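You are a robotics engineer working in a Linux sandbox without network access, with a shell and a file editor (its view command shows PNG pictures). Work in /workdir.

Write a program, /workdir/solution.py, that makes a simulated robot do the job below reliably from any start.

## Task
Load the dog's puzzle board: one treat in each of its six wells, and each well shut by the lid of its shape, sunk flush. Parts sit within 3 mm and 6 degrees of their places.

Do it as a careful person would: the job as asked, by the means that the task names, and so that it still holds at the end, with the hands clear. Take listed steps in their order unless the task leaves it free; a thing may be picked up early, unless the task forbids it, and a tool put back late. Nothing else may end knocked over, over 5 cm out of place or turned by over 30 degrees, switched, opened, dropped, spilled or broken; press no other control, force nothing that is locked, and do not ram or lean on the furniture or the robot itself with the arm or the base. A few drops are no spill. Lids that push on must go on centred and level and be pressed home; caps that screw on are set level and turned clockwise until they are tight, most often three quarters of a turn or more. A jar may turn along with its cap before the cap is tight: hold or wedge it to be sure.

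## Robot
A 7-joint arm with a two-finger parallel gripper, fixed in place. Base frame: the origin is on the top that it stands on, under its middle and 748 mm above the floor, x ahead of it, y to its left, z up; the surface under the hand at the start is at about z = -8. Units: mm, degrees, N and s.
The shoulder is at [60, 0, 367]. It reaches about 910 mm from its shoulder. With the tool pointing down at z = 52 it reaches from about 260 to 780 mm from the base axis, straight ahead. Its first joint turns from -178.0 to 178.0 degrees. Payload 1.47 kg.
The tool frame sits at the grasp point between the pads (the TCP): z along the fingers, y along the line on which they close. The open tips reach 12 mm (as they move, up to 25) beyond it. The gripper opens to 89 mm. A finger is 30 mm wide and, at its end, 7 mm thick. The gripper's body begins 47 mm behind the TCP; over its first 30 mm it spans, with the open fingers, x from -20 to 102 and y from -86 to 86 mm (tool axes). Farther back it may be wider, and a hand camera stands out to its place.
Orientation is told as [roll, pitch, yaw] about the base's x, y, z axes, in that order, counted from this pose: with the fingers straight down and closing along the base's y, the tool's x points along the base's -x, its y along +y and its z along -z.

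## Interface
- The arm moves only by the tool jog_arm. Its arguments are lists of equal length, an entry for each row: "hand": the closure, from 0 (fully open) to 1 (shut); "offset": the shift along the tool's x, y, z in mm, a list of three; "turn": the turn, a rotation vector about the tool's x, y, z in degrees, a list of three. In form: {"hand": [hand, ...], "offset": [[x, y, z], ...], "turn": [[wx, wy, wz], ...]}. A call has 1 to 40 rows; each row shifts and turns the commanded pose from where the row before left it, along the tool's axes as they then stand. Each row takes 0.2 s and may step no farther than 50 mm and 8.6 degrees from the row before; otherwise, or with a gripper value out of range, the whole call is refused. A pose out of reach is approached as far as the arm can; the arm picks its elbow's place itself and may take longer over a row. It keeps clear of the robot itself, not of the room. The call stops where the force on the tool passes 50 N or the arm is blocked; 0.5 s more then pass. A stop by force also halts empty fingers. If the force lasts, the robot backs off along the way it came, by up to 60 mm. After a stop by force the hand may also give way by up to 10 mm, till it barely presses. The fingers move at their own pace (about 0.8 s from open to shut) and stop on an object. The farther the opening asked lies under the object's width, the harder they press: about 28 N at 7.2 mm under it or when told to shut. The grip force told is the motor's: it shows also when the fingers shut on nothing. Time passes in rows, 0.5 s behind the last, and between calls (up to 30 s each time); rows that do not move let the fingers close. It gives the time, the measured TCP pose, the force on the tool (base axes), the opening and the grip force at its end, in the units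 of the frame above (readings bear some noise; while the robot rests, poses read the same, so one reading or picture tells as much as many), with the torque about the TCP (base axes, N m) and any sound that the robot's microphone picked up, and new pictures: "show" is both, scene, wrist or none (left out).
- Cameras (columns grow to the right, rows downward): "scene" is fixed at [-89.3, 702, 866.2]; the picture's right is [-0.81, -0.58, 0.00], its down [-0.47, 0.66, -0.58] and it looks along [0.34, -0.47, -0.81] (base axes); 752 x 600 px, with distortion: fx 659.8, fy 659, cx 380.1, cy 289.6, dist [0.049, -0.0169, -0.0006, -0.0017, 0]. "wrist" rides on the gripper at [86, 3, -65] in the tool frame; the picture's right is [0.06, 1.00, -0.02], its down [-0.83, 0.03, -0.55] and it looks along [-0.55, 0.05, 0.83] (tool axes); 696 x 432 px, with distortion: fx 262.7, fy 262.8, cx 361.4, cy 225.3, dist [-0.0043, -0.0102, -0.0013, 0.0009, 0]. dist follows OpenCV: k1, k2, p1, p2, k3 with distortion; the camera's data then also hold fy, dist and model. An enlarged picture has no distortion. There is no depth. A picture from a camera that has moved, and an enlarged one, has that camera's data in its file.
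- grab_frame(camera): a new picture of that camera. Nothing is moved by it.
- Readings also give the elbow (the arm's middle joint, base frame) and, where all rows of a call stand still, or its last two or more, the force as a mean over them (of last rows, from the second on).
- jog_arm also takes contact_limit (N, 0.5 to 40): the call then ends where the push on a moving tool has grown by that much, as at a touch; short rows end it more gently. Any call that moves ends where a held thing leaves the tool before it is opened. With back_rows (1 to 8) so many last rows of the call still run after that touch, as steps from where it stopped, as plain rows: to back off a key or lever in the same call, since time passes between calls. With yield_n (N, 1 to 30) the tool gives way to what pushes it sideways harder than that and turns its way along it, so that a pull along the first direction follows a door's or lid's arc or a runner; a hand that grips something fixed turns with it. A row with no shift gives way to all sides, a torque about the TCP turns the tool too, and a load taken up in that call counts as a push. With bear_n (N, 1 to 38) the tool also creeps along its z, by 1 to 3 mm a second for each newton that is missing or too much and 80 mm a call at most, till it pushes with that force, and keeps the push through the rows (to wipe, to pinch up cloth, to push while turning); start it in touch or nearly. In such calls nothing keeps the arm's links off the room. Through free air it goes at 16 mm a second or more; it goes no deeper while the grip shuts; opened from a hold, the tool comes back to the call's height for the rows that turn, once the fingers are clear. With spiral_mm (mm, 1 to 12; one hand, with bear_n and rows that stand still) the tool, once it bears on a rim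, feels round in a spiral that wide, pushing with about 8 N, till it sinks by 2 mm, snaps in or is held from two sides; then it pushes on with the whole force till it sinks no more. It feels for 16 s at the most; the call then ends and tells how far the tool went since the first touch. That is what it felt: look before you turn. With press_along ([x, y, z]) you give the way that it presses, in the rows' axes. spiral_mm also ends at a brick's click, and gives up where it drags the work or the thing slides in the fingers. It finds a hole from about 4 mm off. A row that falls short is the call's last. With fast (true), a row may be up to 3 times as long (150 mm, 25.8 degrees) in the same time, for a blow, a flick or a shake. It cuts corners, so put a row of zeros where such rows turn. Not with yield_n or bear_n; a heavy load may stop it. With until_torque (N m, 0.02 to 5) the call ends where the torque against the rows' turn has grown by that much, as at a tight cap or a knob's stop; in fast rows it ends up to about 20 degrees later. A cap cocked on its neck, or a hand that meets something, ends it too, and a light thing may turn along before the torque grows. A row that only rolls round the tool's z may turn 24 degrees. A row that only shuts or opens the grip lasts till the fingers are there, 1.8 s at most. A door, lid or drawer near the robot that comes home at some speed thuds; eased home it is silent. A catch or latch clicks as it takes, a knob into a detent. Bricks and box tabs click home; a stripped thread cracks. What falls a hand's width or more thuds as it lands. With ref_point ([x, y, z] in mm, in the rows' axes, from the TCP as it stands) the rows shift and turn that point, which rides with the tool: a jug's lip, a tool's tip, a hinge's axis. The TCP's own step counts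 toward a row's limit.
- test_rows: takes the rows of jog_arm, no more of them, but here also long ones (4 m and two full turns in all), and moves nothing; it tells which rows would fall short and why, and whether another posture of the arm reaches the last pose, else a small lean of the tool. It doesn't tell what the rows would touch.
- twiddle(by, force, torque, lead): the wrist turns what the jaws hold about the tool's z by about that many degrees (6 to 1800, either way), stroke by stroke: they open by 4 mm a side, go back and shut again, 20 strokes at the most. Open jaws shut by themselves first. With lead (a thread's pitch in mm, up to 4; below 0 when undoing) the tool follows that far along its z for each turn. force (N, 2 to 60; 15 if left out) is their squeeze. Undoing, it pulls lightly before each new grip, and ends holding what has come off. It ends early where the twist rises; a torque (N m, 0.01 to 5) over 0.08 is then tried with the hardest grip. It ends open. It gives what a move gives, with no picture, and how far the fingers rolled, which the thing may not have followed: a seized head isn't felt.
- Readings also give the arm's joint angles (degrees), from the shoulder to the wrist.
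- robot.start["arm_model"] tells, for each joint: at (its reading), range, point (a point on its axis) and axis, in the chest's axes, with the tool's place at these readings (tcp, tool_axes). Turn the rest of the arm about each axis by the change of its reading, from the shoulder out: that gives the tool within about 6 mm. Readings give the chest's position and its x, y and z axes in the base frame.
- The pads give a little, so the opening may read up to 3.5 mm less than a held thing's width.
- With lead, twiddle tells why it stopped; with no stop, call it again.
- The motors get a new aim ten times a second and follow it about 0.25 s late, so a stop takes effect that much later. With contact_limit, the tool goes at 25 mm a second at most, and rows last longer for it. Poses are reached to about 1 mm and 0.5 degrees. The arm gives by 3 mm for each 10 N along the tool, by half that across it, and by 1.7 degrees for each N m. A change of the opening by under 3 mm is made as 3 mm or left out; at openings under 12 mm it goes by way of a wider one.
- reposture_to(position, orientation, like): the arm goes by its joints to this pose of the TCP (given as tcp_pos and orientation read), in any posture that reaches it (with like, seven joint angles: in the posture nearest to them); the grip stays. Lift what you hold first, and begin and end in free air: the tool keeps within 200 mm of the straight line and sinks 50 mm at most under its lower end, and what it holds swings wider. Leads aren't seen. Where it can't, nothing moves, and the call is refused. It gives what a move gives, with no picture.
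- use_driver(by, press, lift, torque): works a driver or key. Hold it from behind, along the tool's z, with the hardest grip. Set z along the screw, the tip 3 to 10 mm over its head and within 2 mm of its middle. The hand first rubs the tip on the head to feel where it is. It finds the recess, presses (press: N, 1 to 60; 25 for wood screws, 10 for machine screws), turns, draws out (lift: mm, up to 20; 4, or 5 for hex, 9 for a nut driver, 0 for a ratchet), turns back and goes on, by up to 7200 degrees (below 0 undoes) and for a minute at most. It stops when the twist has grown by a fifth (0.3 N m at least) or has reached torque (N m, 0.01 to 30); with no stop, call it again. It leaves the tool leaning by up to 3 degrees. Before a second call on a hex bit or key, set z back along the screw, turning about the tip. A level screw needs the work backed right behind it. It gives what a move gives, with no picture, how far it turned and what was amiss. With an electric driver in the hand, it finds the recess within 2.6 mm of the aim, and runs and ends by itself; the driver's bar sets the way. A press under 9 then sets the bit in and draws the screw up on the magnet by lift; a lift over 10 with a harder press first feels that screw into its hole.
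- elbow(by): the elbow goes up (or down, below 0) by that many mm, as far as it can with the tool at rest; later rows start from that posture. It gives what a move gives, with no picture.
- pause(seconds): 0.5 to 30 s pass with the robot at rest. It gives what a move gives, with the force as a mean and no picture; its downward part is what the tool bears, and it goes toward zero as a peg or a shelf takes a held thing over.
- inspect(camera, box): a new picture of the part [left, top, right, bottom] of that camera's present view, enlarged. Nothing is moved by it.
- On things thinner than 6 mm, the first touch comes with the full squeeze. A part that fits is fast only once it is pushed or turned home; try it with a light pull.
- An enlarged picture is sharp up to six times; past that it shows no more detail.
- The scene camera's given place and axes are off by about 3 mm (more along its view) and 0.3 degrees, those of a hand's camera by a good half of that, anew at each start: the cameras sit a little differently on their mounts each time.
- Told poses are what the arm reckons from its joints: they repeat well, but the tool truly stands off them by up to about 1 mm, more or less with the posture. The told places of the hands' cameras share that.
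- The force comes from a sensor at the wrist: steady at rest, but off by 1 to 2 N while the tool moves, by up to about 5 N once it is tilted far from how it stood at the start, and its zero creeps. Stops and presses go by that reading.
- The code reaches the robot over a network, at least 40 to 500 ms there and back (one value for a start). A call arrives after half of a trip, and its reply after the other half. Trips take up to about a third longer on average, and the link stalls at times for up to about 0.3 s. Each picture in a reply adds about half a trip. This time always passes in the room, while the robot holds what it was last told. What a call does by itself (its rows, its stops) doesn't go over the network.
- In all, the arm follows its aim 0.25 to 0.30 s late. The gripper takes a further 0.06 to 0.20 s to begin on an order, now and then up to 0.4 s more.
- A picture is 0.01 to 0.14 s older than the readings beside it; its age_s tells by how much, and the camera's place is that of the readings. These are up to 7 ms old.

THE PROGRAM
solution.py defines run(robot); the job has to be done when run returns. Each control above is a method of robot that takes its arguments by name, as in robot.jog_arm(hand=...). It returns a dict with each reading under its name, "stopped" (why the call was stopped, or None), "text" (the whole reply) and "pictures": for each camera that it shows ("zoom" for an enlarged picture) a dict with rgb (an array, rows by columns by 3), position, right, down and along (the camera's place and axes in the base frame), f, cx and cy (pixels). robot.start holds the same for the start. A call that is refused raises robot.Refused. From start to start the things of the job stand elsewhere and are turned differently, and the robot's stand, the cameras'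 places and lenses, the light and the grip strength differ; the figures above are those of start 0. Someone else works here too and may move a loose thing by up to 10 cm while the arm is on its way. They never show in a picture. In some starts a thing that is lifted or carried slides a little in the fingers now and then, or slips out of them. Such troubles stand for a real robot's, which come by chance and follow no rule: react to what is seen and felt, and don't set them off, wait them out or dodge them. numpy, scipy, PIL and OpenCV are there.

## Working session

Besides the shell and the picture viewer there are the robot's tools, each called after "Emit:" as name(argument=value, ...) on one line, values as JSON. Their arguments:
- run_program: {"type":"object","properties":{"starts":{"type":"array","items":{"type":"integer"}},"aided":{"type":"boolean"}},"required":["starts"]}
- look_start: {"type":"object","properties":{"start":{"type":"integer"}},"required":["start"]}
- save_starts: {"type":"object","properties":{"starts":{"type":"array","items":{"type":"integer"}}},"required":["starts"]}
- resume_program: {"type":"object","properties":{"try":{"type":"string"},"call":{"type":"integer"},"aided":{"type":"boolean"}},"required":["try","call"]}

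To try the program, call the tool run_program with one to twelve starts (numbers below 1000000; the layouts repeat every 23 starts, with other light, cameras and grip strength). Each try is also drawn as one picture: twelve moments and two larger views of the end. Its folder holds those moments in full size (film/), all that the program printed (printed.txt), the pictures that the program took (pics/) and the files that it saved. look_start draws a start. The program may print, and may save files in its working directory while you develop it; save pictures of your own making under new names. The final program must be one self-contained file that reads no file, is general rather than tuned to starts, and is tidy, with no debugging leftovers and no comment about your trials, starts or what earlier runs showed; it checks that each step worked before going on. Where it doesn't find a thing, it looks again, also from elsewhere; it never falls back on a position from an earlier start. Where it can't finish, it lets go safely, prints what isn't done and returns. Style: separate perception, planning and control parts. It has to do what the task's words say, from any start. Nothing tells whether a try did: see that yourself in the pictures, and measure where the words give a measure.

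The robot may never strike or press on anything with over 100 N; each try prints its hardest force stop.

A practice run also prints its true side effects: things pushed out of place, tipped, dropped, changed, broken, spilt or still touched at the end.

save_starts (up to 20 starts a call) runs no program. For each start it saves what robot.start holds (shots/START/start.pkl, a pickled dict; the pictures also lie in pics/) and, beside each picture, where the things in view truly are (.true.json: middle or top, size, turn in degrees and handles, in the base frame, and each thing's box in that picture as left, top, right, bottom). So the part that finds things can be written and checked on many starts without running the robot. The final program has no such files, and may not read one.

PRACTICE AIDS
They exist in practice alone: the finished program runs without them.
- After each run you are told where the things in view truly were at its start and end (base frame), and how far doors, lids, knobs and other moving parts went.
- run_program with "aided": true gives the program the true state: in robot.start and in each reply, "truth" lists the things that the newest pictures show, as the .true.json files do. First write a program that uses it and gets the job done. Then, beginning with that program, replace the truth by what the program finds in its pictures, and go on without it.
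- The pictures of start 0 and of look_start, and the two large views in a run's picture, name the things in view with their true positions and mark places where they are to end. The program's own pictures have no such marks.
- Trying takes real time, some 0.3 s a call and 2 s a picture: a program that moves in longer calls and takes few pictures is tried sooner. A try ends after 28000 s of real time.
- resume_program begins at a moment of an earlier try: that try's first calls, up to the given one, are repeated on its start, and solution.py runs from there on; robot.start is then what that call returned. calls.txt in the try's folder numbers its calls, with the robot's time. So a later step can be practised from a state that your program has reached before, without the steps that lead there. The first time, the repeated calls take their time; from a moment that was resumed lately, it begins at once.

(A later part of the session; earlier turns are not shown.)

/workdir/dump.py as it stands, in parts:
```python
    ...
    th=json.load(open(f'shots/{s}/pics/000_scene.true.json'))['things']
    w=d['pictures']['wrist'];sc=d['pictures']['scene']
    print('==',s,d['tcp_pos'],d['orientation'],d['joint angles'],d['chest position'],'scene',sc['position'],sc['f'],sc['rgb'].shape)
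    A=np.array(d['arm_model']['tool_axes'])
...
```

View /workdir/pics/m2.png

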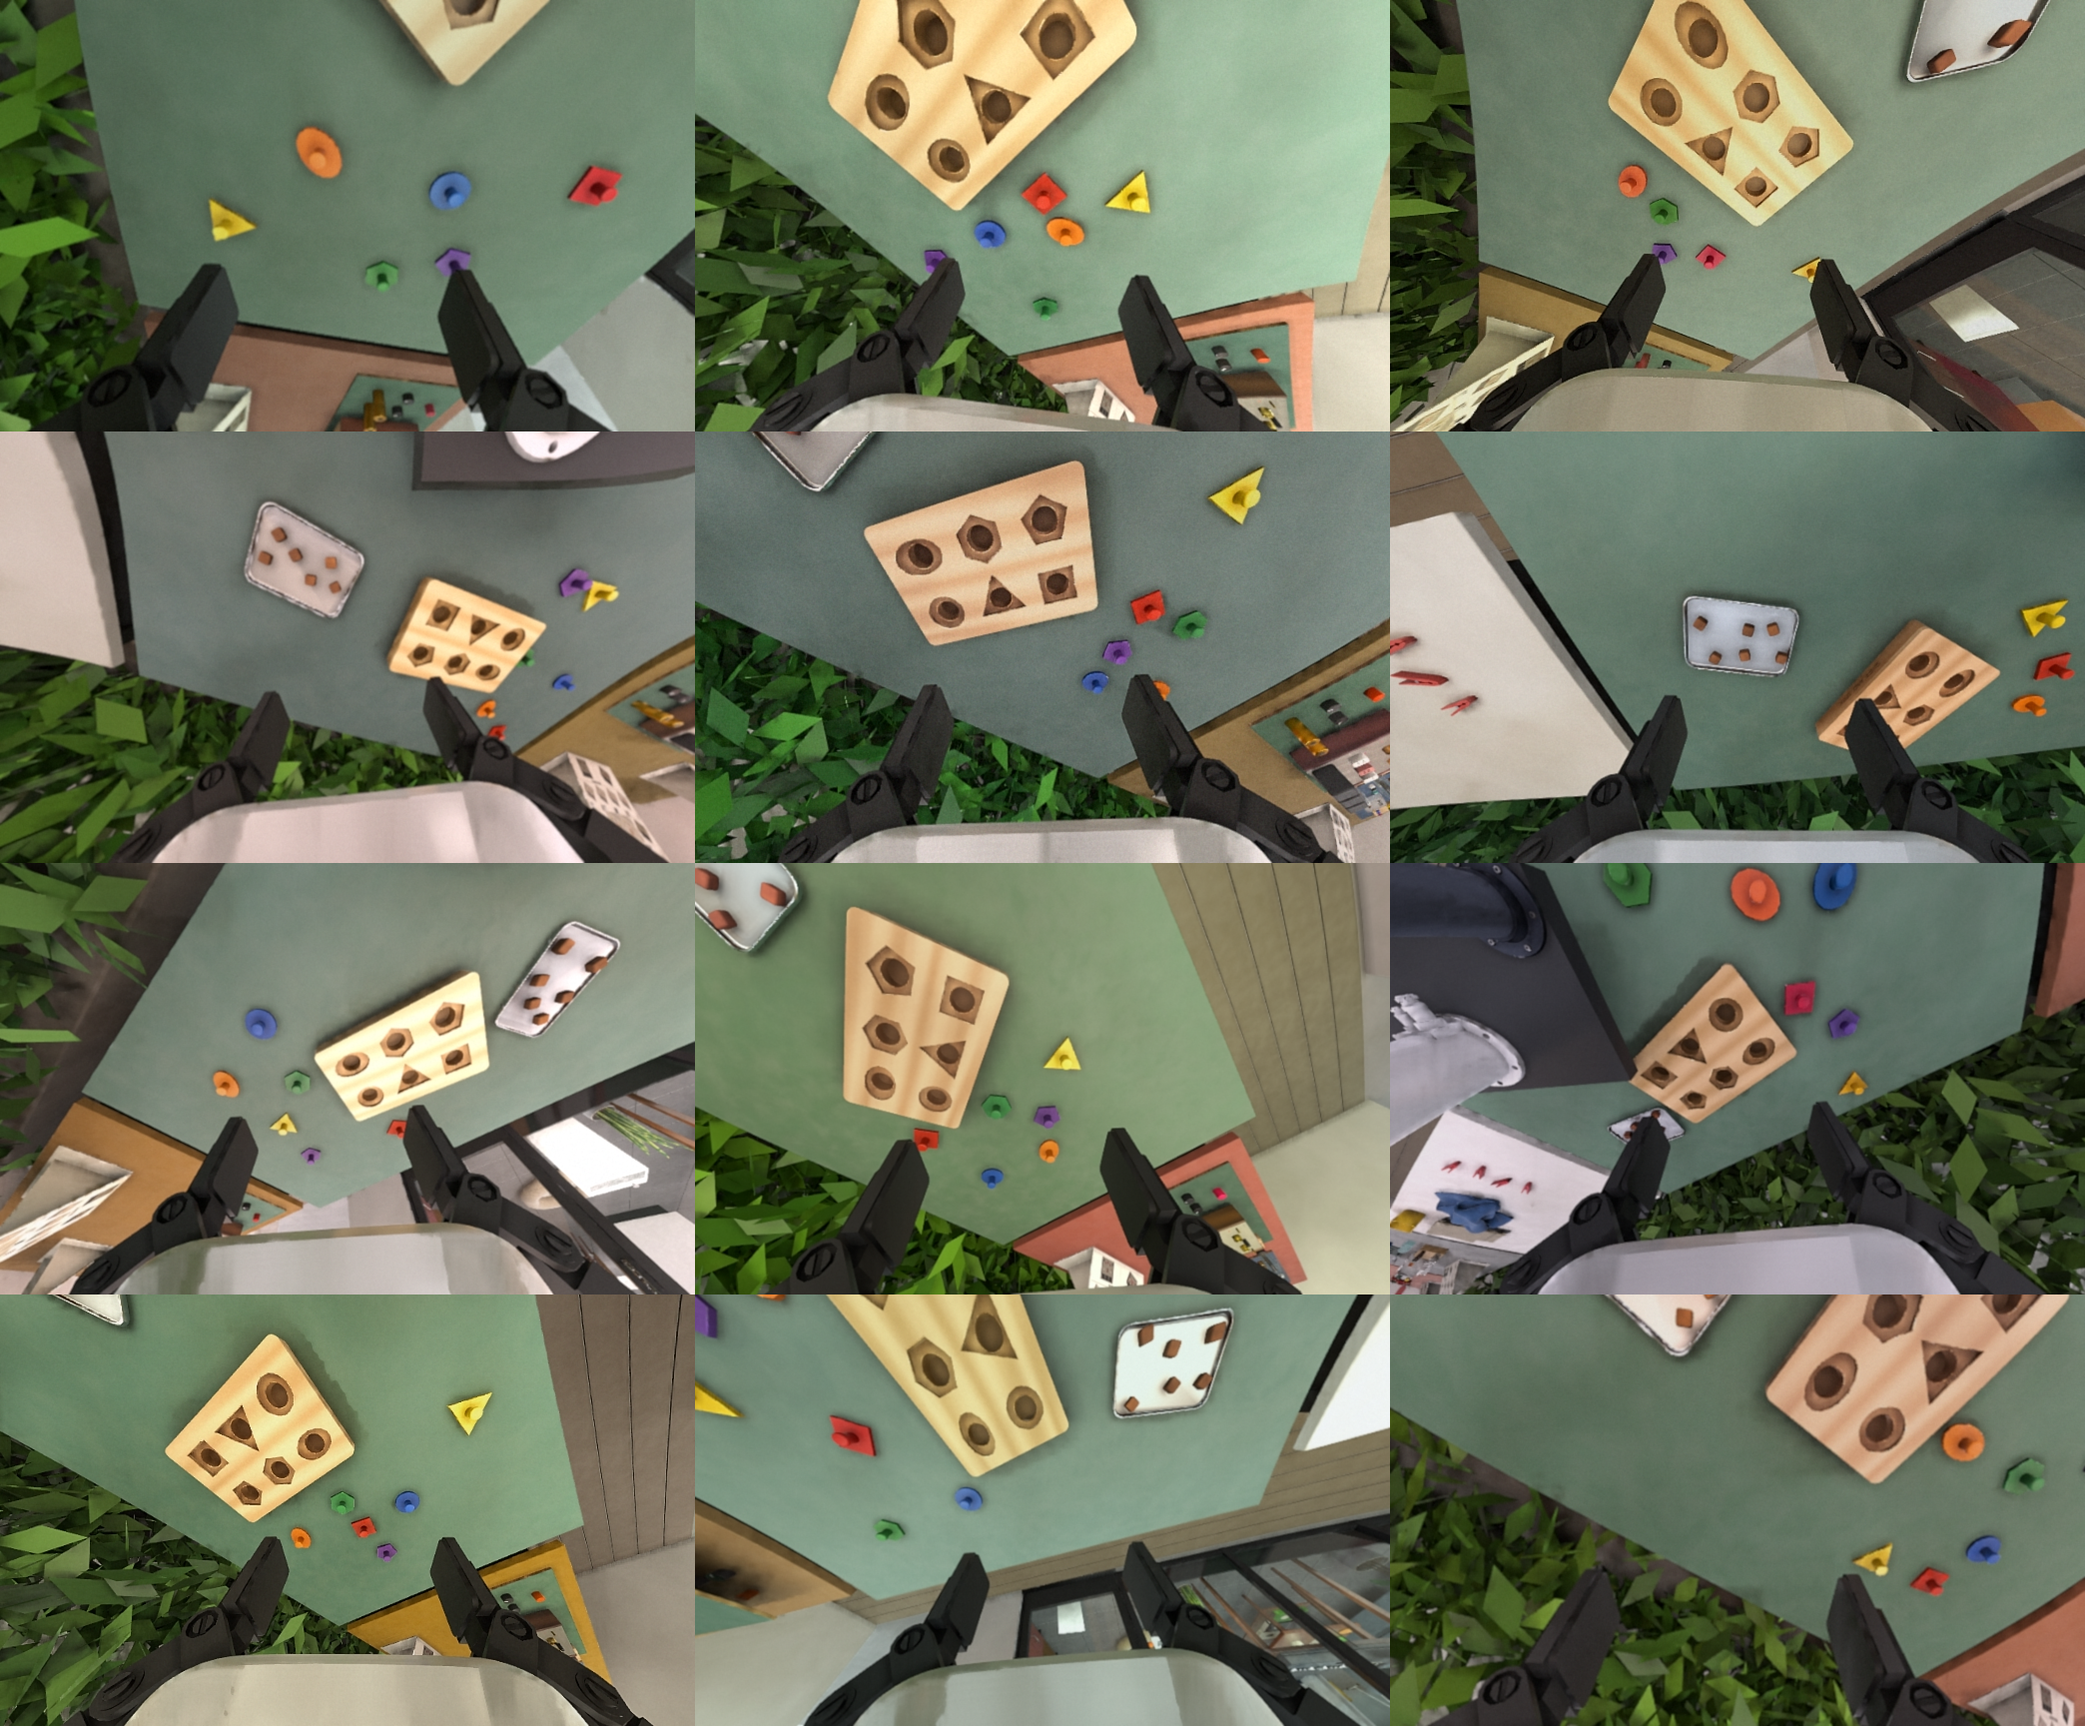

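```bash
cd /workdir; cat > plate.py <<'E'
import pickle,numpy as np,cv2
def ray(c,uv):
    K=np.array([[c['f'],0,c['cx']],[0,c.get('fy',c['f']),c['cy']],[0,0,1]])
    p=cv2.undistortPoints(np.array(uv,float).reshape(-1,1,2),K,np.array(c['dist'])).reshape(-1,2)
    return p[:,:1]*c['right']+p[:,1:]*c['down']+c['along']
def hit(s,uv,z):
    c=pickle.load(open(f'shots/{s}/start.pkl','rb'))['pictures']['scene']
    d=ray(c,uv);return np.round(c['position']+d*((z-c['position'][2])/d[:,2:]))
for z in (100,):
    print(hit(0,[(456,303),(632,403),(628,368),(593,368),(663,368)],z))
    print(hit(9,[(84,368),(299,349),(296,162),(136,195)],z))
    print(hit(8,[(55,323),(143,443),(341,315),(232,245)],z))
    print(hit(5,[(325,71),(348,169),(556,146),(512,54),(492,65)],z))
    print(hit(7,[(69,283),(198,327),(310,214)],z))
for z in (70,75,80): print(hit(5,[(350,183),(553,163)],z))
E
python3 plate.py
cat > solution.py <<'E'
import numpy as np, pickle, time
from scipy.spatial.transform import Rotation as Rot
R0=np.diag([-1.,1,-1])
def rot(o): return Rot.from_euler('xyz',o,degrees=True).as_matrix()@R0
def run(robot):
    T=robot.start['truth']
    print(T)
    T=T['things'] if isinstance(T,dict) and 'things' in T else T
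    b=[t for t in T if 'board' in t['name']][0]
    c=np.array(b['centre'])
    log=[]
    def go(p,rel,tilt=0):
        az=np.degrees(np.arctan2(p[1],p[0]-60))
        yaw=(az+180+rel+180)%360-180
        r=robot.reposture_to(position=list(map(float,p)),orientation=[0,tilt,float(yaw)],like=[float(az),0,0,110,0,70,float(-rel)])
        print(r['text'])
        return r
    def snap(name,P,rad):
        r=robot.grab_frame(camera='wrist'); cam=r['pictures']['wrist']
        log.append((name+'_full',r))
        d=P-cam['position']; z=d@cam['along']
        u=cam['cx']+cam['f']*(d@cam['right'])/z; v=cam['cy']+cam['f']*(d@cam['down'])/z
        h=cam['f']*rad/z
        box=[int(max(0,u-h)),int(max(0,v-h)),int(min(696,u+h)),int(min(432,v+h))]
        r=robot.inspect(camera='wrist',box=box)
        print(name,box,r['text'],{k:(v if k!='rgb' else v.shape) for k,v in r['pictures']['zoom'].items()},list(r.keys()))
        log.append((name,r))
    az=np.arctan2(c[1],c[0]-60)
    for rel in (0,90,-90):
        a=az+np.radians(rel)
        p=c+[-50*np.cos(a),-50*np.sin(a),190]
        go(p,rel); snap(f'board{rel}',c+[0,0,18],180)
    y=np.radians(b['yaw']); ex=np.array([np.cos(y),np.sin(y),0]); ey=np.array([-np.sin(y),np.cos(y),0])
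    for rel in (70,-70):
        a=az+np.radians(rel)
        p=c+[-10*np.cos(a),-10*np.sin(a),170]
        go(p,rel)
        for i in (-1,0,1):
            for j in (-1,1):
                snap(f'well{rel}_{i}_{j}',c+ex*88*i+ey*45*j+[0,0,18],55)
    pickle.dump(log,open('log.pkl','wb'))
    for t in T:
        if 'lid' in t['name'] and np.hypot(*t['centre'][:2])<720:
            P=np.array(t['centre'])
            go(P+[0,0,80],0); snap(t['name'],P,55)
    tr=[np.array(t['centre']) for t in T if t['name']=='dog treat']
    P=np.mean(tr,0); go(P+[0,0,110],0); snap('tray',P,110)
    for h in (0.25,0.5,0.6,0.7,0.8,0.9,1):
        r=robot.jog_arm(hand=[h],offset=[[0,0,0]],turn=[[0,0,0]],show='wrist' if h in(0.5,0.8) else 'none'); print(h,r['t'],r['opening'],r['finger_force']); log.append((f'h{h}',r))
    print(robot.test_rows(hand=[1,1],offset=[[200,0,0],[300,0,0]],turn=[[0,0,0]]*2))
    pickle.dump(log,open('log.pkl','wb'))
E
```

```text
[[ 130.  211.  100.]
 [-132.  213.  100.]
 [-108.  169.  100.]
 [ -71.  195.  100.]
 [-145.  142.  100.]]
[[-131. -128.  100.]
 [ 144. -126.  100.]
 [ 146.  216.  100.]
 [ -97.  167.  100.]]
[[-123. -129.  100.]
 [ 148. -126.  100.]
 [ 154.  205.  100.]
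 [ -89.  162.  100.]]
[[-142. -133.  100.]
 [ 132. -130.  100.]
 [ 131.  213.  100.]
 [-140.  218.  100.]
 [-112.  172.  100.]]
[[-114. -136.  100.]
 [ 145. -128.  100.]
 [ 149.  217.  100.]]
[[ 131. -128.   70.]
 [ 137.  213.   70.]]
[[ 137. -128.   75.]
 [ 143.  210.   75.]]
[[ 143. -129.   80.]
 [ 148.  207.   80.]]
```

Emit:
run_program(starts=[0], aided=true)

```text
start 0: the program crashed; ended at 0 s after 1 calls; force stops 0; side effects: none; picture: runs/002_start0/film.png
truly, at the start (base frame, mm): dog puzzle board middle [300.0, 190.0, 9.0], turned -41.0 degrees; dog treat middle [126.0, 451.0, 3.0], turned -170.0 degrees; round lid middle [595.0, 203.0, 7.0], turned -41.0 degrees; dog treat middle [83.0, 445.0, 3.0], turned 28.0 degrees; triangular lid middle [657.0, -92.0, 7.0], turned -7.0 degrees; dog treat middle [18.0, 463.0, 3.0], turned -138.0 degrees; square lid middle [580.0, 399.0, 7.0], turned 170.0 degrees; dog treat middle [101.0, 373.0, 3.0], turned 159.0 degrees; oval lid middle [551.0, 32.0, 7.0], turned 36.0 degrees; dog treat middle [56.0, 390.0, 3.0], turned -77.0 degrees; hexagonal lid middle [752.0, 127.0, 7.0], turned 151.0 degrees; dog treat middle [15.0, 417.0, 3.0], turned 126.0 degrees; pentagonal lid middle [718.0, 238.0, 7.0], turned 110.0 degrees
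truly, at the end (base frame, mm): dog puzzle board middle [300.0, 190.0, 9.0], turned -41.0 degrees; dog treat middle [126.0, 451.0, 3.0], turned -170.0 degrees; round lid middle [595.0, 203.0, 7.0], turned -41.0 degrees; dog treat middle [83.0, 445.0, 3.0], turned 28.0 degrees; triangular lid middle [657.0, -92.0, 7.0], turned -7.0 degrees; dog treat middle [18.0, 463.0, 3.0], turned -138.0 degrees; square lid middle [580.0, 399.0, 7.0], turned 170.0 degrees; dog treat middle [101.0, 373.0, 3.0], turned 159.0 degrees; oval lid middle [551.0, 32.0, 7.0], turned 36.0 degrees; dog treat middle [56.0, 390.0, 3.0], turned -77.0 degrees; hexagonal lid middle [752.0, 127.0, 7.0], turned 151.0 degrees; dog treat middle [15.0, 417.0, 3.0], turned 126.0 degrees; pentagonal lid middle [718.0, 238.0, 7.0], turned 110.0 degrees
centre': [300.0, 190.0, 9.0], 'size': [287.0, 194.0, 35.0], 'yaw': -41.0, 'tilt': 0, 'foot_top_z': [-8.0, 27.0]}, {'name': 'dog treat', 'centre': [126.0, 451.0, 3.0], 'size': [18.0, 18.0, 16.0], 'yaw': -170.0, 'tilt': 0, 'foot_top_z': [-5.0, 11.0]}, {'name': 'round lid', 'centre': [595.0, 203.0, 7.0], 'size': [54.0, 54.0, 31.0], 'yaw': -41.0, 'tilt': 0, 'foot_top_z': [-8.0, 23.0]}, {'name': 'dog treat', 'centre': [83.0, 445.0, 3.0], 'size': [18.0, 18.0, 16.0], 'yaw': 28.0, 'tilt': 0, 'foot_top_z': [-5.0, 11.0]}, {'name': 'triangular lid', 'centre': [657.0, -92.0, 7.0], 'size': [69.0, 60.0, 31.0], 'yaw': -7.0, 'tilt': 0, 'foot_top_z': [-8.0, 23.0]}, {'name': 'dog treat', 'centre': [18.0, 463.0, 3.0], 'size': [18.0, 18.0, 16.0], 'yaw': -138.0, 'tilt': 0, 'foot_top_z': [-5.0, 11.0]}, {'name': 'square lid', 'centre': [580.0, 399.0, 7.0], 'size': [48.0, 48.0, 31.0], 'yaw': 170.0, 'tilt': 0, 'foot_top_z': [-8.0, 23.0]}, {'name': 'dog treat', 'centre': [101.0, 373.0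, 3.0], 'size': [18.0, 18.0, 16.0], 'yaw': 159.0, 'tilt': 0, 'foot_top_z': [-5.0, 11.0]}, {'name': 'oval lid', 'centre': [551.0, 32.0, 7.0], 'size': [65.0, 44.0, 31.0], 'yaw': 36.0, 'tilt': 0, 'foot_top_z': [-8.0, 23.0]}, {'name': 'dog treat', 'centre': [56.0, 390.0, 3.0], 'size': [18.0, 18.0, 16.0], 'yaw': -77.0, 'tilt': 0, 'foot_top_z': [-5.0, 11.0]}, {'name': 'hexagonal lid', 'centre': [752.0, 127.0, 7.0], 'size': [52.0, 60.0, 31.0], 'yaw': 151.0, 'tilt': 0, 'foot_top_z': [-8.0, 23.0]}, {'name': 'dog treat', 'centre': [15.0, 417.0, 3.0], 'size': [18.0, 18.0, 16.0], 'yaw': 126.0, 'tilt': 0, 'foot_top_z': [-5.0, 11.0]}, {'name': 'pentagonal lid', 'centre': [718.0, 238.0, 7.0], 'size': [57.0, 54.0, 31.0], 'yaw': 110.0, 'tilt': 0, 'foot_top_z': [-8.0, 23.0]}]
Traceback (most recent call last):
  File "solution.py", line 32, in run
    go(p,rel); snap(f'board{rel}',c+[0,0,18],180)
    ~~^^^^^^^
  File "solution.py", line 15, in go
    r=robot.reposture_to(position=list(map(float,p)),orientation=[0,tilt,float(yaw)],like=[float(az),0,0,110,0,70,float(-rel)])
Refused: it found no way there; nothing moved
```

```bash
cd /workdir; python3 - <<'E'
s=open('solution.py').read()
s=s.replace("    print(T)\n","")
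a=s.index("    def go(");b=s.index("    def snap")
s=s[:a]+'''    st={'r':robot.start}
    def go(p,rel):
        r=st['r']; p0=np.array(r['tcp_pos']); Ra=rot(r['orientation'])
        az0=np.degrees(np.arctan2(p0[1],p0[0]-60)); az=np.degrees(np.arctan2(p[1],p[0]-60))
        rel0=(r['orientation'][2]-az0)%360-180
        dy=az+rel-az0-rel0
        n=int(max(abs(dy)/8,np.linalg.norm(p-p0)/40))+1
        off=[];turn=[]
        for i in range(n):
            Rb=rot([0,0,r['orientation'][2]+dy*(i+1)/n])
            off.append((Ra.T@(p-p0)/n).tolist()); turn.append(Rot.from_matrix(Ra.T@Rb).as_rotvec(degrees=True).tolist()); Ra=Rb
        r=robot.jog_arm(hand=[0]*n,offset=off,turn=turn); st['r']=r
        print(np.round(p,1),n,r['t'],r['tcp_pos'],r['orientation'],r['joint angles'],r['stopped'],r['ft_force'])
'''+s[b:]
s=s.replace("print(name,box,r['text'],","if name=='board0': print(name,box,r['text'],")
open('solution.py','w').write(s)
E
```

```text
(no output)
```

Emit:
run_program(starts=[0], aided=true)

```text
start 0: the program ran to its end; ended at 72 s after 58 calls; force stops 0; side effects: none; picture: runs/003_start0/film.png
truly, at the start (base frame, mm): dog puzzle board middle [300.0, 190.0, 9.0], turned -41.0 degrees; dog treat middle [126.0, 451.0, 3.0], turned -170.0 degrees; round lid middle [595.0, 203.0, 7.0], turned -41.0 degrees; dog treat middle [83.0, 445.0, 3.0], turned 28.0 degrees; triangular lid middle [657.0, -92.0, 7.0], turned -7.0 degrees; dog treat middle [18.0, 463.0, 3.0], turned -138.0 degrees; square lid middle [580.0, 399.0, 7.0], turned 170.0 degrees; dog treat middle [101.0, 373.0, 3.0], turned 159.0 degrees; oval lid middle [551.0, 32.0, 7.0], turned 36.0 degrees; dog treat middle [56.0, 390.0, 3.0], turned -77.0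 degrees; hexagonal lid middle [752.0, 127.0, 7.0], turned 151.0 degrees; dog treat middle [15.0, 417.0, 3.0], turned 126.0 degrees; pentagonal lid middle [718.0, 238.0, 7.0], turned 110.0 degrees
truly, at the end (base frame, mm): dog puzzle board middle [300.0, 190.0, 9.0], turned -41.0 degrees; dog treat middle [126.0, 451.0, 3.0], turned -170.0 degrees; round lid middle [595.0, 203.0, 7.0], turned -41.0 degrees; dog treat middle [83.0, 445.0, 3.0], turned 28.0 degrees; triangular lid middle [657.0, -92.0, 7.0], turned -7.0 degrees; dog treat middle [18.0, 463.0, 3.0], turned -138.0 degrees; square lid middle [580.0, 399.0, 7.0], turned 170.0 degrees; dog treat middle [101.0, 373.0, 3.0], turned 159.0 degrees; oval lid middle [551.0, 32.0, 7.0], turned 36.0 degrees; dog treat middle [56.0, 390.0, 3.0], turned -77.0 degrees; hexagonal lid middle [752.0, 127.0, 7.0], turned 151.0 degrees; dog treat middle [15.0, 417.0, 3.0], turned 126.0 degrees; pentagonal lid middle [718.0, 238.0, 7.0], turned 110.0 degrees; treat tray middle [64.0, 428.0, -3.0], turned 162.0 degrees
.2 113. ] 16 60.4 [68.1, 424.0, 112.1] [0.1, -0.3, -91.1] [-62.2, -18.1, 153.0, 137.9, 17.8, 27.3, -12.9] None [0.3, 0.5, -0.2]
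0.25 63.1 66.8 0.0
0.5 64.7 43.9 0.0
0.6 66.2 36.0 0.0
0.7 67.5 26.8 0.0
0.8 69.0 18.0 0.1
0.9 70.5 7.9 0.0
1 71.8 0.0 22.2
{'stopped': None, 'text': 'would fall short: row 2 (row 2: the arm is stretched; short by 201.0 mm and 0.0 degrees; no clear posture reaches the last pose from here)', 'would fall short': 'row 2 (row 2: the arm is stretched; short by 201.0 mm and 0.0 degrees; no clear posture reaches the last pose from here)', 'truth': [{'name': 'dog puzzle board', 'centre': [300.0, 190.0, 9.0], 'size': [287.0, 194.0, 35.0], 'yaw': -41.0, 'tilt': 0, 'foot_top_z': [-8.0, 27.0]}, {'name': 'dog treat', 'centre': [126.0, 451.0, 3.0], 'size': [18.0, 18.0, 16.0], 'yaw': -170.0, 'tilt': 0, 'foot_top_z': [-5.0, 11.0]}, {'name': 'round lid', 'centre': [595.0, 203.0, 7.0], 'size': [54.0, 54.0, 31.0], 'yaw': -41.0, 'tilt': 0, 'foot_top_z': [-8.0, 23.0]}, {'name': 'dog treat', 'centre': [83.0, 445.0, 3.0], 'size': [18.0, 18.0, 16.0], 'yaw': 28.0, 'tilt': 0, 'foot_top_z': [-5.0, 11.0]}, {'name': 'triangular lid', 'centre': [657.0, -92.0, 7.0], 'size': [69.0, 60.0, 31.0], 'yaw': -7.0, 'tilt': 0, 'foot_top_z': [-8.0, 23.0]}, {'name': 'dog treat', 'centre': [18.0, 463.0, 3.0], 'size': [18.0, 18.0, 16.0], 'yaw': -138.0, 'tilt': 0, 'foot_top_z': [-5.0, 11.0]}, {'name': 'square lid', 'centre': [580.0, 399.0, 7.0], 'size': [48.0, 48.0, 31.0], 'yaw': 170.0, 'tilt': 0, 'foot_top_z': [-8.0, 23.0]}, {'name': 'dog treat', 'centre': [101.0, 373.0, 3.0], 'size': [18.0, 18.0, 16.0], 'yaw': 159.0, 'tilt': 0, 'foot_top_z': [-5.0, 11.0]}, {'name': 'oval lid', 'centre': [551.0, 32.0, 7.0], 'size': [65.0, 44.0, 31.0], 'yaw': 36.0, 'tilt': 0, 'foot_top_z': [-8.0, 23.0]}, {'name': 'dog treat', 'centre': [56.0, 390.0, 3.0], 'size': [18.0, 18.0, 16.0], 'yaw': -77.0, 'tilt': 0, 'foot_top_z': [-5.0, 11.0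]}, {'name': 'hexagonal lid', 'centre': [752.0, 127.0, 7.0], 'size': [52.0, 60.0, 31.0], 'yaw': 151.0, 'tilt': 0, 'foot_top_z': [-8.0, 23.0]}, {'name': 'dog treat', 'centre': [15.0, 417.0, 3.0], 'size': [18.0, 18.0, 16.0], 'yaw': 126.0, 'tilt': 0, 'foot_top_z': [-5.0, 11.0]}, {'name': 'pentagonal lid', 'centre': [718.0, 238.0, 7.0], 'size': [57.0, 54.0, 31.0], 'yaw': 110.0, 'tilt': 0, 'foot_top_z': [-8.0, 23.0]}, {'name': 'treat tray', 'centre': [64.0, 428.0, -3.0], 'size': [181.0, 130.0, 11.0], 'yaw': 162.0, 'tilt': 0, 'foot_top_z': [-8.0, 3.0]}], 'pictures': {}}
```

```bash
cd /workdir; ls runs/003_start0 runs/003_start0/pics | head -30; cut -c1-700 runs/003_start0/printed.txt | head -16; head -8 runs/003_start0/calls.txt | cut -c1-200; python3 - <<'E'
import pickle,numpy as np
from PIL import Image
L=dict(pickle.load(open('runs/003_start0/log.pkl','rb')))
print(list(L))
for k in ['board0','well70_0_1','round lid']:
    print({a:(b if a!='rgb' else b.shape) for a,b in L[k+'_full']['pictures']['wrist'].items()})
    print({a:(b if a!='rgb' else b.shape) for a,b in L[k]['pictures']['zoom'].items()})
Image.fromarray(L['board0']['pictures']['zoom']['rgb']).save('pics/a.png')
E
```

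```text
runs/003_start0:
calls.txt
film
film.png
log.pkl
pics
printed.txt
solution.py

runs/003_start0/pics:
000_scene.json
000_scene.png
000_wrist.json
000_wrist.png
002_wrist.json
002_wrist.png
003_zoom.json
003_zoom.png
006_wrist.json
006_wrist.png
007_zoom.json
007_zoom.png
010_wrist.json
010_wrist.png
011_zoom.json
011_zoom.png
014_wrist.json
014_wrist.png
015_zoom.json
015_zoom.png
[260.8 159.  199. ] 18 4.3 [261.0, 158.8, 199.4] [0.1, 0.0, -141.5] [-114.7, 35.9, 148.5, 167.9, -25.1, 46.6, 18.2] None [0.1, 0.1, -0.2]
board0 [131, 0, 564, 320] 1.32 times; it has an f, cx and cy of its own {'position': array([331. , 210.8, 264.8]), 'right': array([ 0.6662, -0.7453,  0.0257]), 'down': array([-0.6306, -0.5446,  0.553 ]), 'along': array([-0.3982, -0.3846, -0.8328]), 'f': 347.0, 'cx': 368.8, 'cy': 306.6, 'age_s': 0.026, 'rgb': (434, 696, 3)} ['stopped', 'text', '1.32 times; it has an f, cx and cy of its own', 'truth', 'pictures']
[331.  150.8 199. ] 11 8.6 [330.7, 151.3, 199.4] [-0.1, 0.0, -60.8] [-96.8, 31.4, 122.6, 157.0, -36.4, 47.6, -62.6] None [0.0, 0.0, 0.0]
[269.  229.2 199. ] 21 14.9 [269.3, 229.1, 200.0] [-0.1, 0.2, 137.5] [-106.5, 20.7, 152.3, 158.7, -14.9, 40.7, 101.3] None [0.1, -0.1, -0.2]
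[303.2 180.5 179. ] 19 20.8 [302.8, 180.2, 178.8] [-0.2, 0.3, -73.0] [-85.6, 31.8, 116.2, 159.0, -41.6, 44.7, -40.2] None [0.4, 0.3, -0.1]
[291.5 195.2 179. ] 18 32.5 [291.8, 194.8, 178.8] [0.2, -0.2, 149.9] [-106.9, 19.4, 143.7, 160.9, -19.0, 36.7, 84.0] None [0.2, 0.2, 0.1]
[595. 203.  87.] 8 42.3 [596.0, 203.2, 88.0] [-0.1, 0.3, -159.4] [-135.9, -43.2, 154.1, 102.2, 27.5, 40.6, -17.5] None [0.1, 0.3, 0.0]
[657. -92.  87.] 8 46.1 [657.9, -92.7, 88.7] [0.2, -0.2, 171.6] [-157.9, -53.4, 141.1, 91.2, 40.6, 50.5, -23.8] None [0.3, -0.1, -0.1]
[580. 399.  87.] 13 50.8 [581.3, 400.5, 86.4] [0.4, 0.1, -142.6] [-124.0, -58.5, 152.8, 74.4, 28.4, 53.6, -14.1] None [0.3, 0.0, -0.2]
[551.  32.  87.] 10 54.9 [549.6, 32.0, 86.0] [-0.4, 0.1, -176.2] [-137.8, -36.3, 142.1, 121.3, 40.0, 35.3, -28.1] None [0.4, 0.4, 0.0]
[ 66.5 423.2 113. ] 16 60.4 [68.1, 424.0, 112.1] [0.1, -0.3, -91.1] [-62.2, -18.1, 153.0, 137.9, 17.8, 27.3, -12.9] None [0.3, 0.5, -0.2]
0.25 63.1 66.8 0.0
0.5 64.7 43.9 0.0
0.6 66.2 36.0 0.0
0.7 67.5 26.8 0.0
0.8 69.0 18.0 0.1
1 4.3 s jog_arm
2 4.7 s grab_frame
3 5.3 s inspect
4 8.6 s jog_arm
5 9.0 s grab_frame
6 9.6 s inspect
7 14.9 s jog_arm
8 15.3 s grab_frame
['board0_full', 'board0', 'board90_full', 'board90', 'board-90_full', 'board-90', 'well70_-1_-1_full', 'well70_-1_-1', 'well70_-1_1_full', 'well70_-1_1', 'well70_0_-1_full', 'well70_0_-1', 'well70_0_1_full', 'well70_0_1', 'well70_1_-1_full', 'well70_1_-1', 'well70_1_1_full', 'well70_1_1', 'well-70_-1_-1_full', 'well-70_-1_-1', 'well-70_-1_1_full', 'well-70_-1_1', 'well-70_0_-1_full', 'well-70_0_-1', 'well-70_0_1_full', 'well-70_0_1', 'well-70_1_-1_full', 'well-70_1_-1', 'well-70_1_1_full', 'well-70_1_1', 'round lid_full', 'round lid', 'triangular lid_full', 'triangular lid', 'square lid_full', 'square lid', 'oval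 lid_full', 'oval lid', 'tray_full', 'tray', 'h0.25', 'h0.5', 'h0.6', 'h0.7', 'h0.8', 'h0.9', 'h1']
{'position': array([330.9, 210.8, 264.7]), 'right': array([ 0.6658, -0.7457,  0.0257]), 'down': array([-0.6309, -0.5443,  0.553 ]), 'along': array([-0.3984, -0.3843, -0.8329]), 'f': 262.7, 'cx': 361.4, 'cy': 225.3, 'fy': 262.8, 'dist': array([-0.0043, -0.0102, -0.0013,  0.0009,  0.    ]), 'model': 'radial', 'age_s': 0.036, 'rgb': (432, 696, 3)}
{'position': array([331. , 210.8, 264.8]), 'right': array([ 0.6662, -0.7453,  0.0257]), 'down': array([-0.6306, -0.5446,  0.553 ]), 'along': array([-0.3982, -0.3846, -0.8328]), 'f': 347.0, 'cx': 368.8, 'cy': 306.6, 'age_s': 0.026, 'rgb': (434, 696, 3)}
{'position': array([280.7, 263.8, 244.5]), 'right': array([0.9399, 0.3409, 0.0213]), 'down': array([ 0.2738, -0.7893,  0.5495]), 'along': array([ 0.2042, -0.5107, -0.8352]), 'f': 262.7, 'cx': 361.4, 'cy': 225.3, 'fy': 262.8, 'dist': array([-0.0043, -0.0102, -0.0013,  0.0009,  0.    ]), 'model': 'radial', 'age_s': 0.042, 'rgb': (432, 696, 3)}
{'position': array([280.7, 263.8, 244.5]), 'right': array([0.9399, 0.3409, 0.0213]), 'down': array([ 0.2738, -0.7893,  0.5495]), 'along': array([ 0.2042, -0.5107, -0.8352]), 'f': 837.4, 'cx': 240.8, 'cy': 514.6, 'age_s': 0.038, 'rgb': (434, 696, 3)}
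{'position': array([677.3, 231.3, 154.3]), 'right': array([ 0.4019, -0.9154,  0.0238]), 'down': array([-0.7723, -0.3248,  0.5459]), 'along': array([-0.492 , -0.2377, -0.8375]), 'f': 262.7, 'cx': 361.4, 'cy': 225.3, 'fy': 262.8, 'dist': array([-0.0043, -0.0102, -0.0013,  0.0009,  0.    ]), 'model': 'radial', 'age_s': 0.017, 'rgb': (432, 696, 3)}
{'position': array([677.2, 231.2, 154.4]), 'right': array([ 0.4016, -0.9155,  0.024 ]), 'down': array([-0.7725, -0.3245,  0.5458]), 'along': array([-0.4919, -0.2377, -0.8376]), 'f': 669.9, 'cx': 391.5, 'cy': 248.0, 'age_s': 0.027, 'rgb': (434, 696, 3)}
```

View /workdir/pics/a.png

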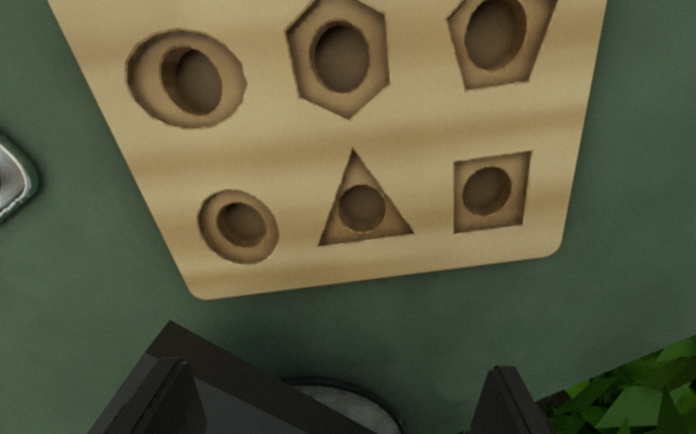

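```bash
cd /workdir; python3 - <<'E'
import pickle,numpy as np
from PIL import Image
L=dict(pickle.load(open('runs/003_start0/log.pkl','rb')))
ks=['well70_0_-1','well70_0_1','well-70_-1_1','round lid','triangular lid','square lid','tray','h0.5','h0.8']
W=Image.new('RGB',(696*3,434*3))
for i,k in enumerate(ks):
    W.paste(Image.fromarray(list(L[k]['pictures'].values())[0]['rgb']),(696*(i%3),434*(i//3)))
W.save('pics/a.png')
E
```

```text
(no output)
```

View /workdir/pics/a.png

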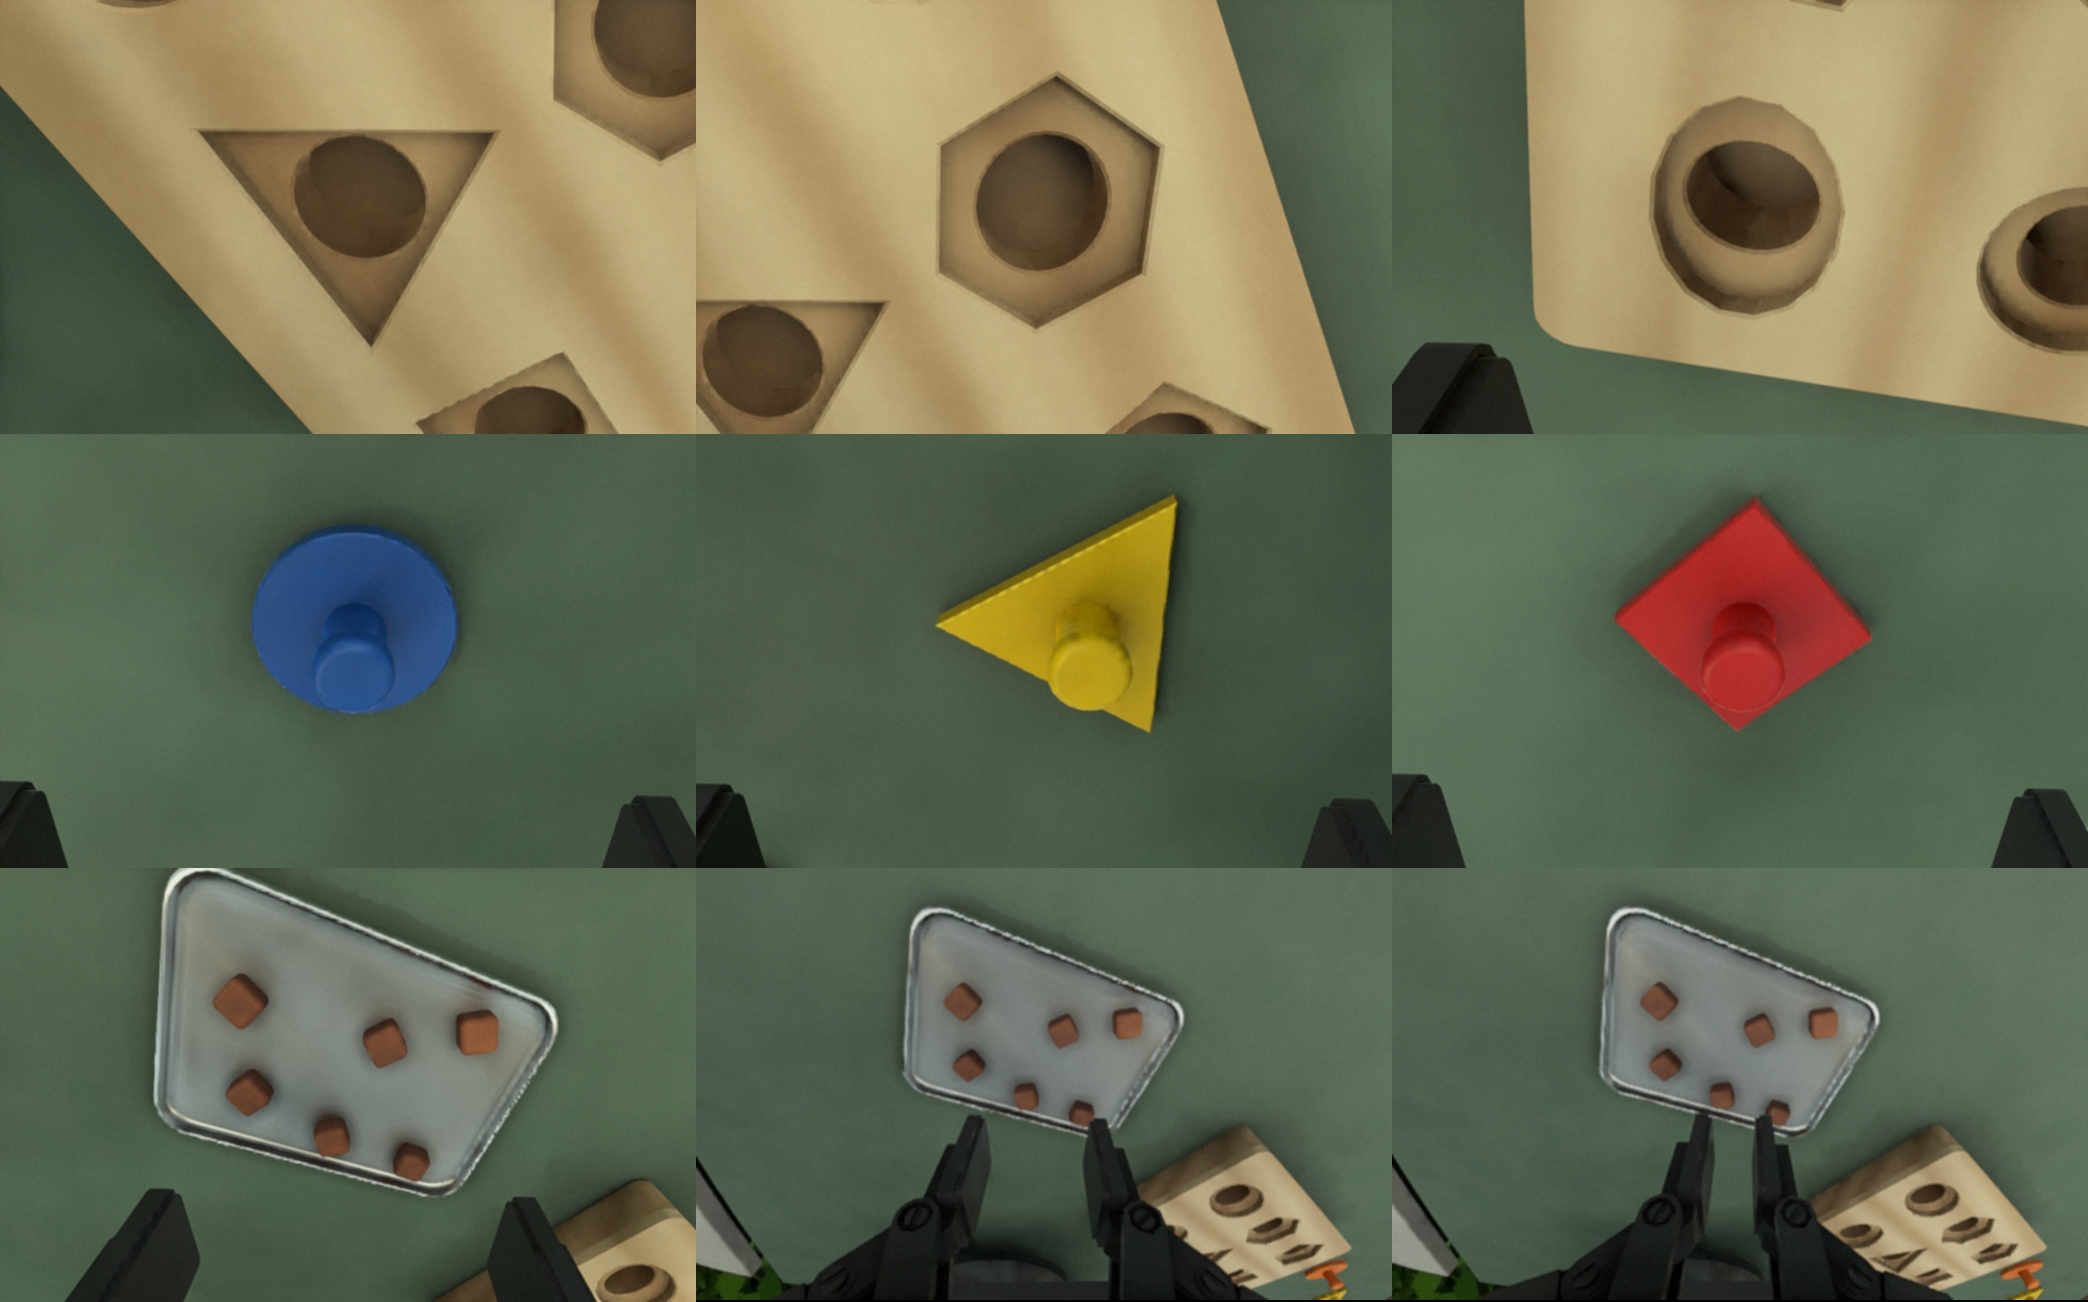

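```bash
cd /workdir; cat > geo.py <<'E'
import pickle,numpy as np,cv2
from PIL import Image
def proj(c,P):
    d=P-c['position'];z=d@c['along']
    return np.stack([c['cx']+c['f']*(d@c['right'])/z,c['cy']+c['f']*(d@c['down'])/z],-1)
def rect(c,ctr,yaw,half,res):
    g=np.arange(-half,half+1e-6,res);X,Y=np.meshgrid(g,-g);y=np.radians(yaw)
    P=np.array(ctr)+X[...,None]*[np.cos(y),np.sin(y),0]+Y[...,None]*[-np.sin(y),np.cos(y),0]
    uv=proj(c,P).astype(np.float32)
    return cv2.remap(c['rgb'],uv[...,0],uv[...,1],cv2.INTER_CUBIC)
if __name__=='__main__':
    L=dict(pickle.load(open('runs/003_start0/log.pkl','rb')))
    y=np.radians(-41); ex=np.array([np.cos(y),np.sin(y),0]); ey=np.array([-np.sin(y),np.cos(y),0])
    rows=[]
    for j in (1,-1):
        row=[]
        for i in (-1,0,1):
            ims=[rect(L[f'well{rel}_{i}_{j}']['pictures']['zoom'],np.array([300,190,27])+ex*88*i+ey*45*j,-41,50,.2) for rel in (70,-70)]
            im=ims[0 if i<0 else 1].copy()
            for k in range(0,501,50): im[k,::4]=(0,0,255); im[::4,k]=(0,0,255)
            row.append(im)
        rows.append(np.hstack(row))
    Image.fromarray(np.vstack(rows)).save('pics/a.png')
E
python3 geo.py
```

```text
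(no output)
```

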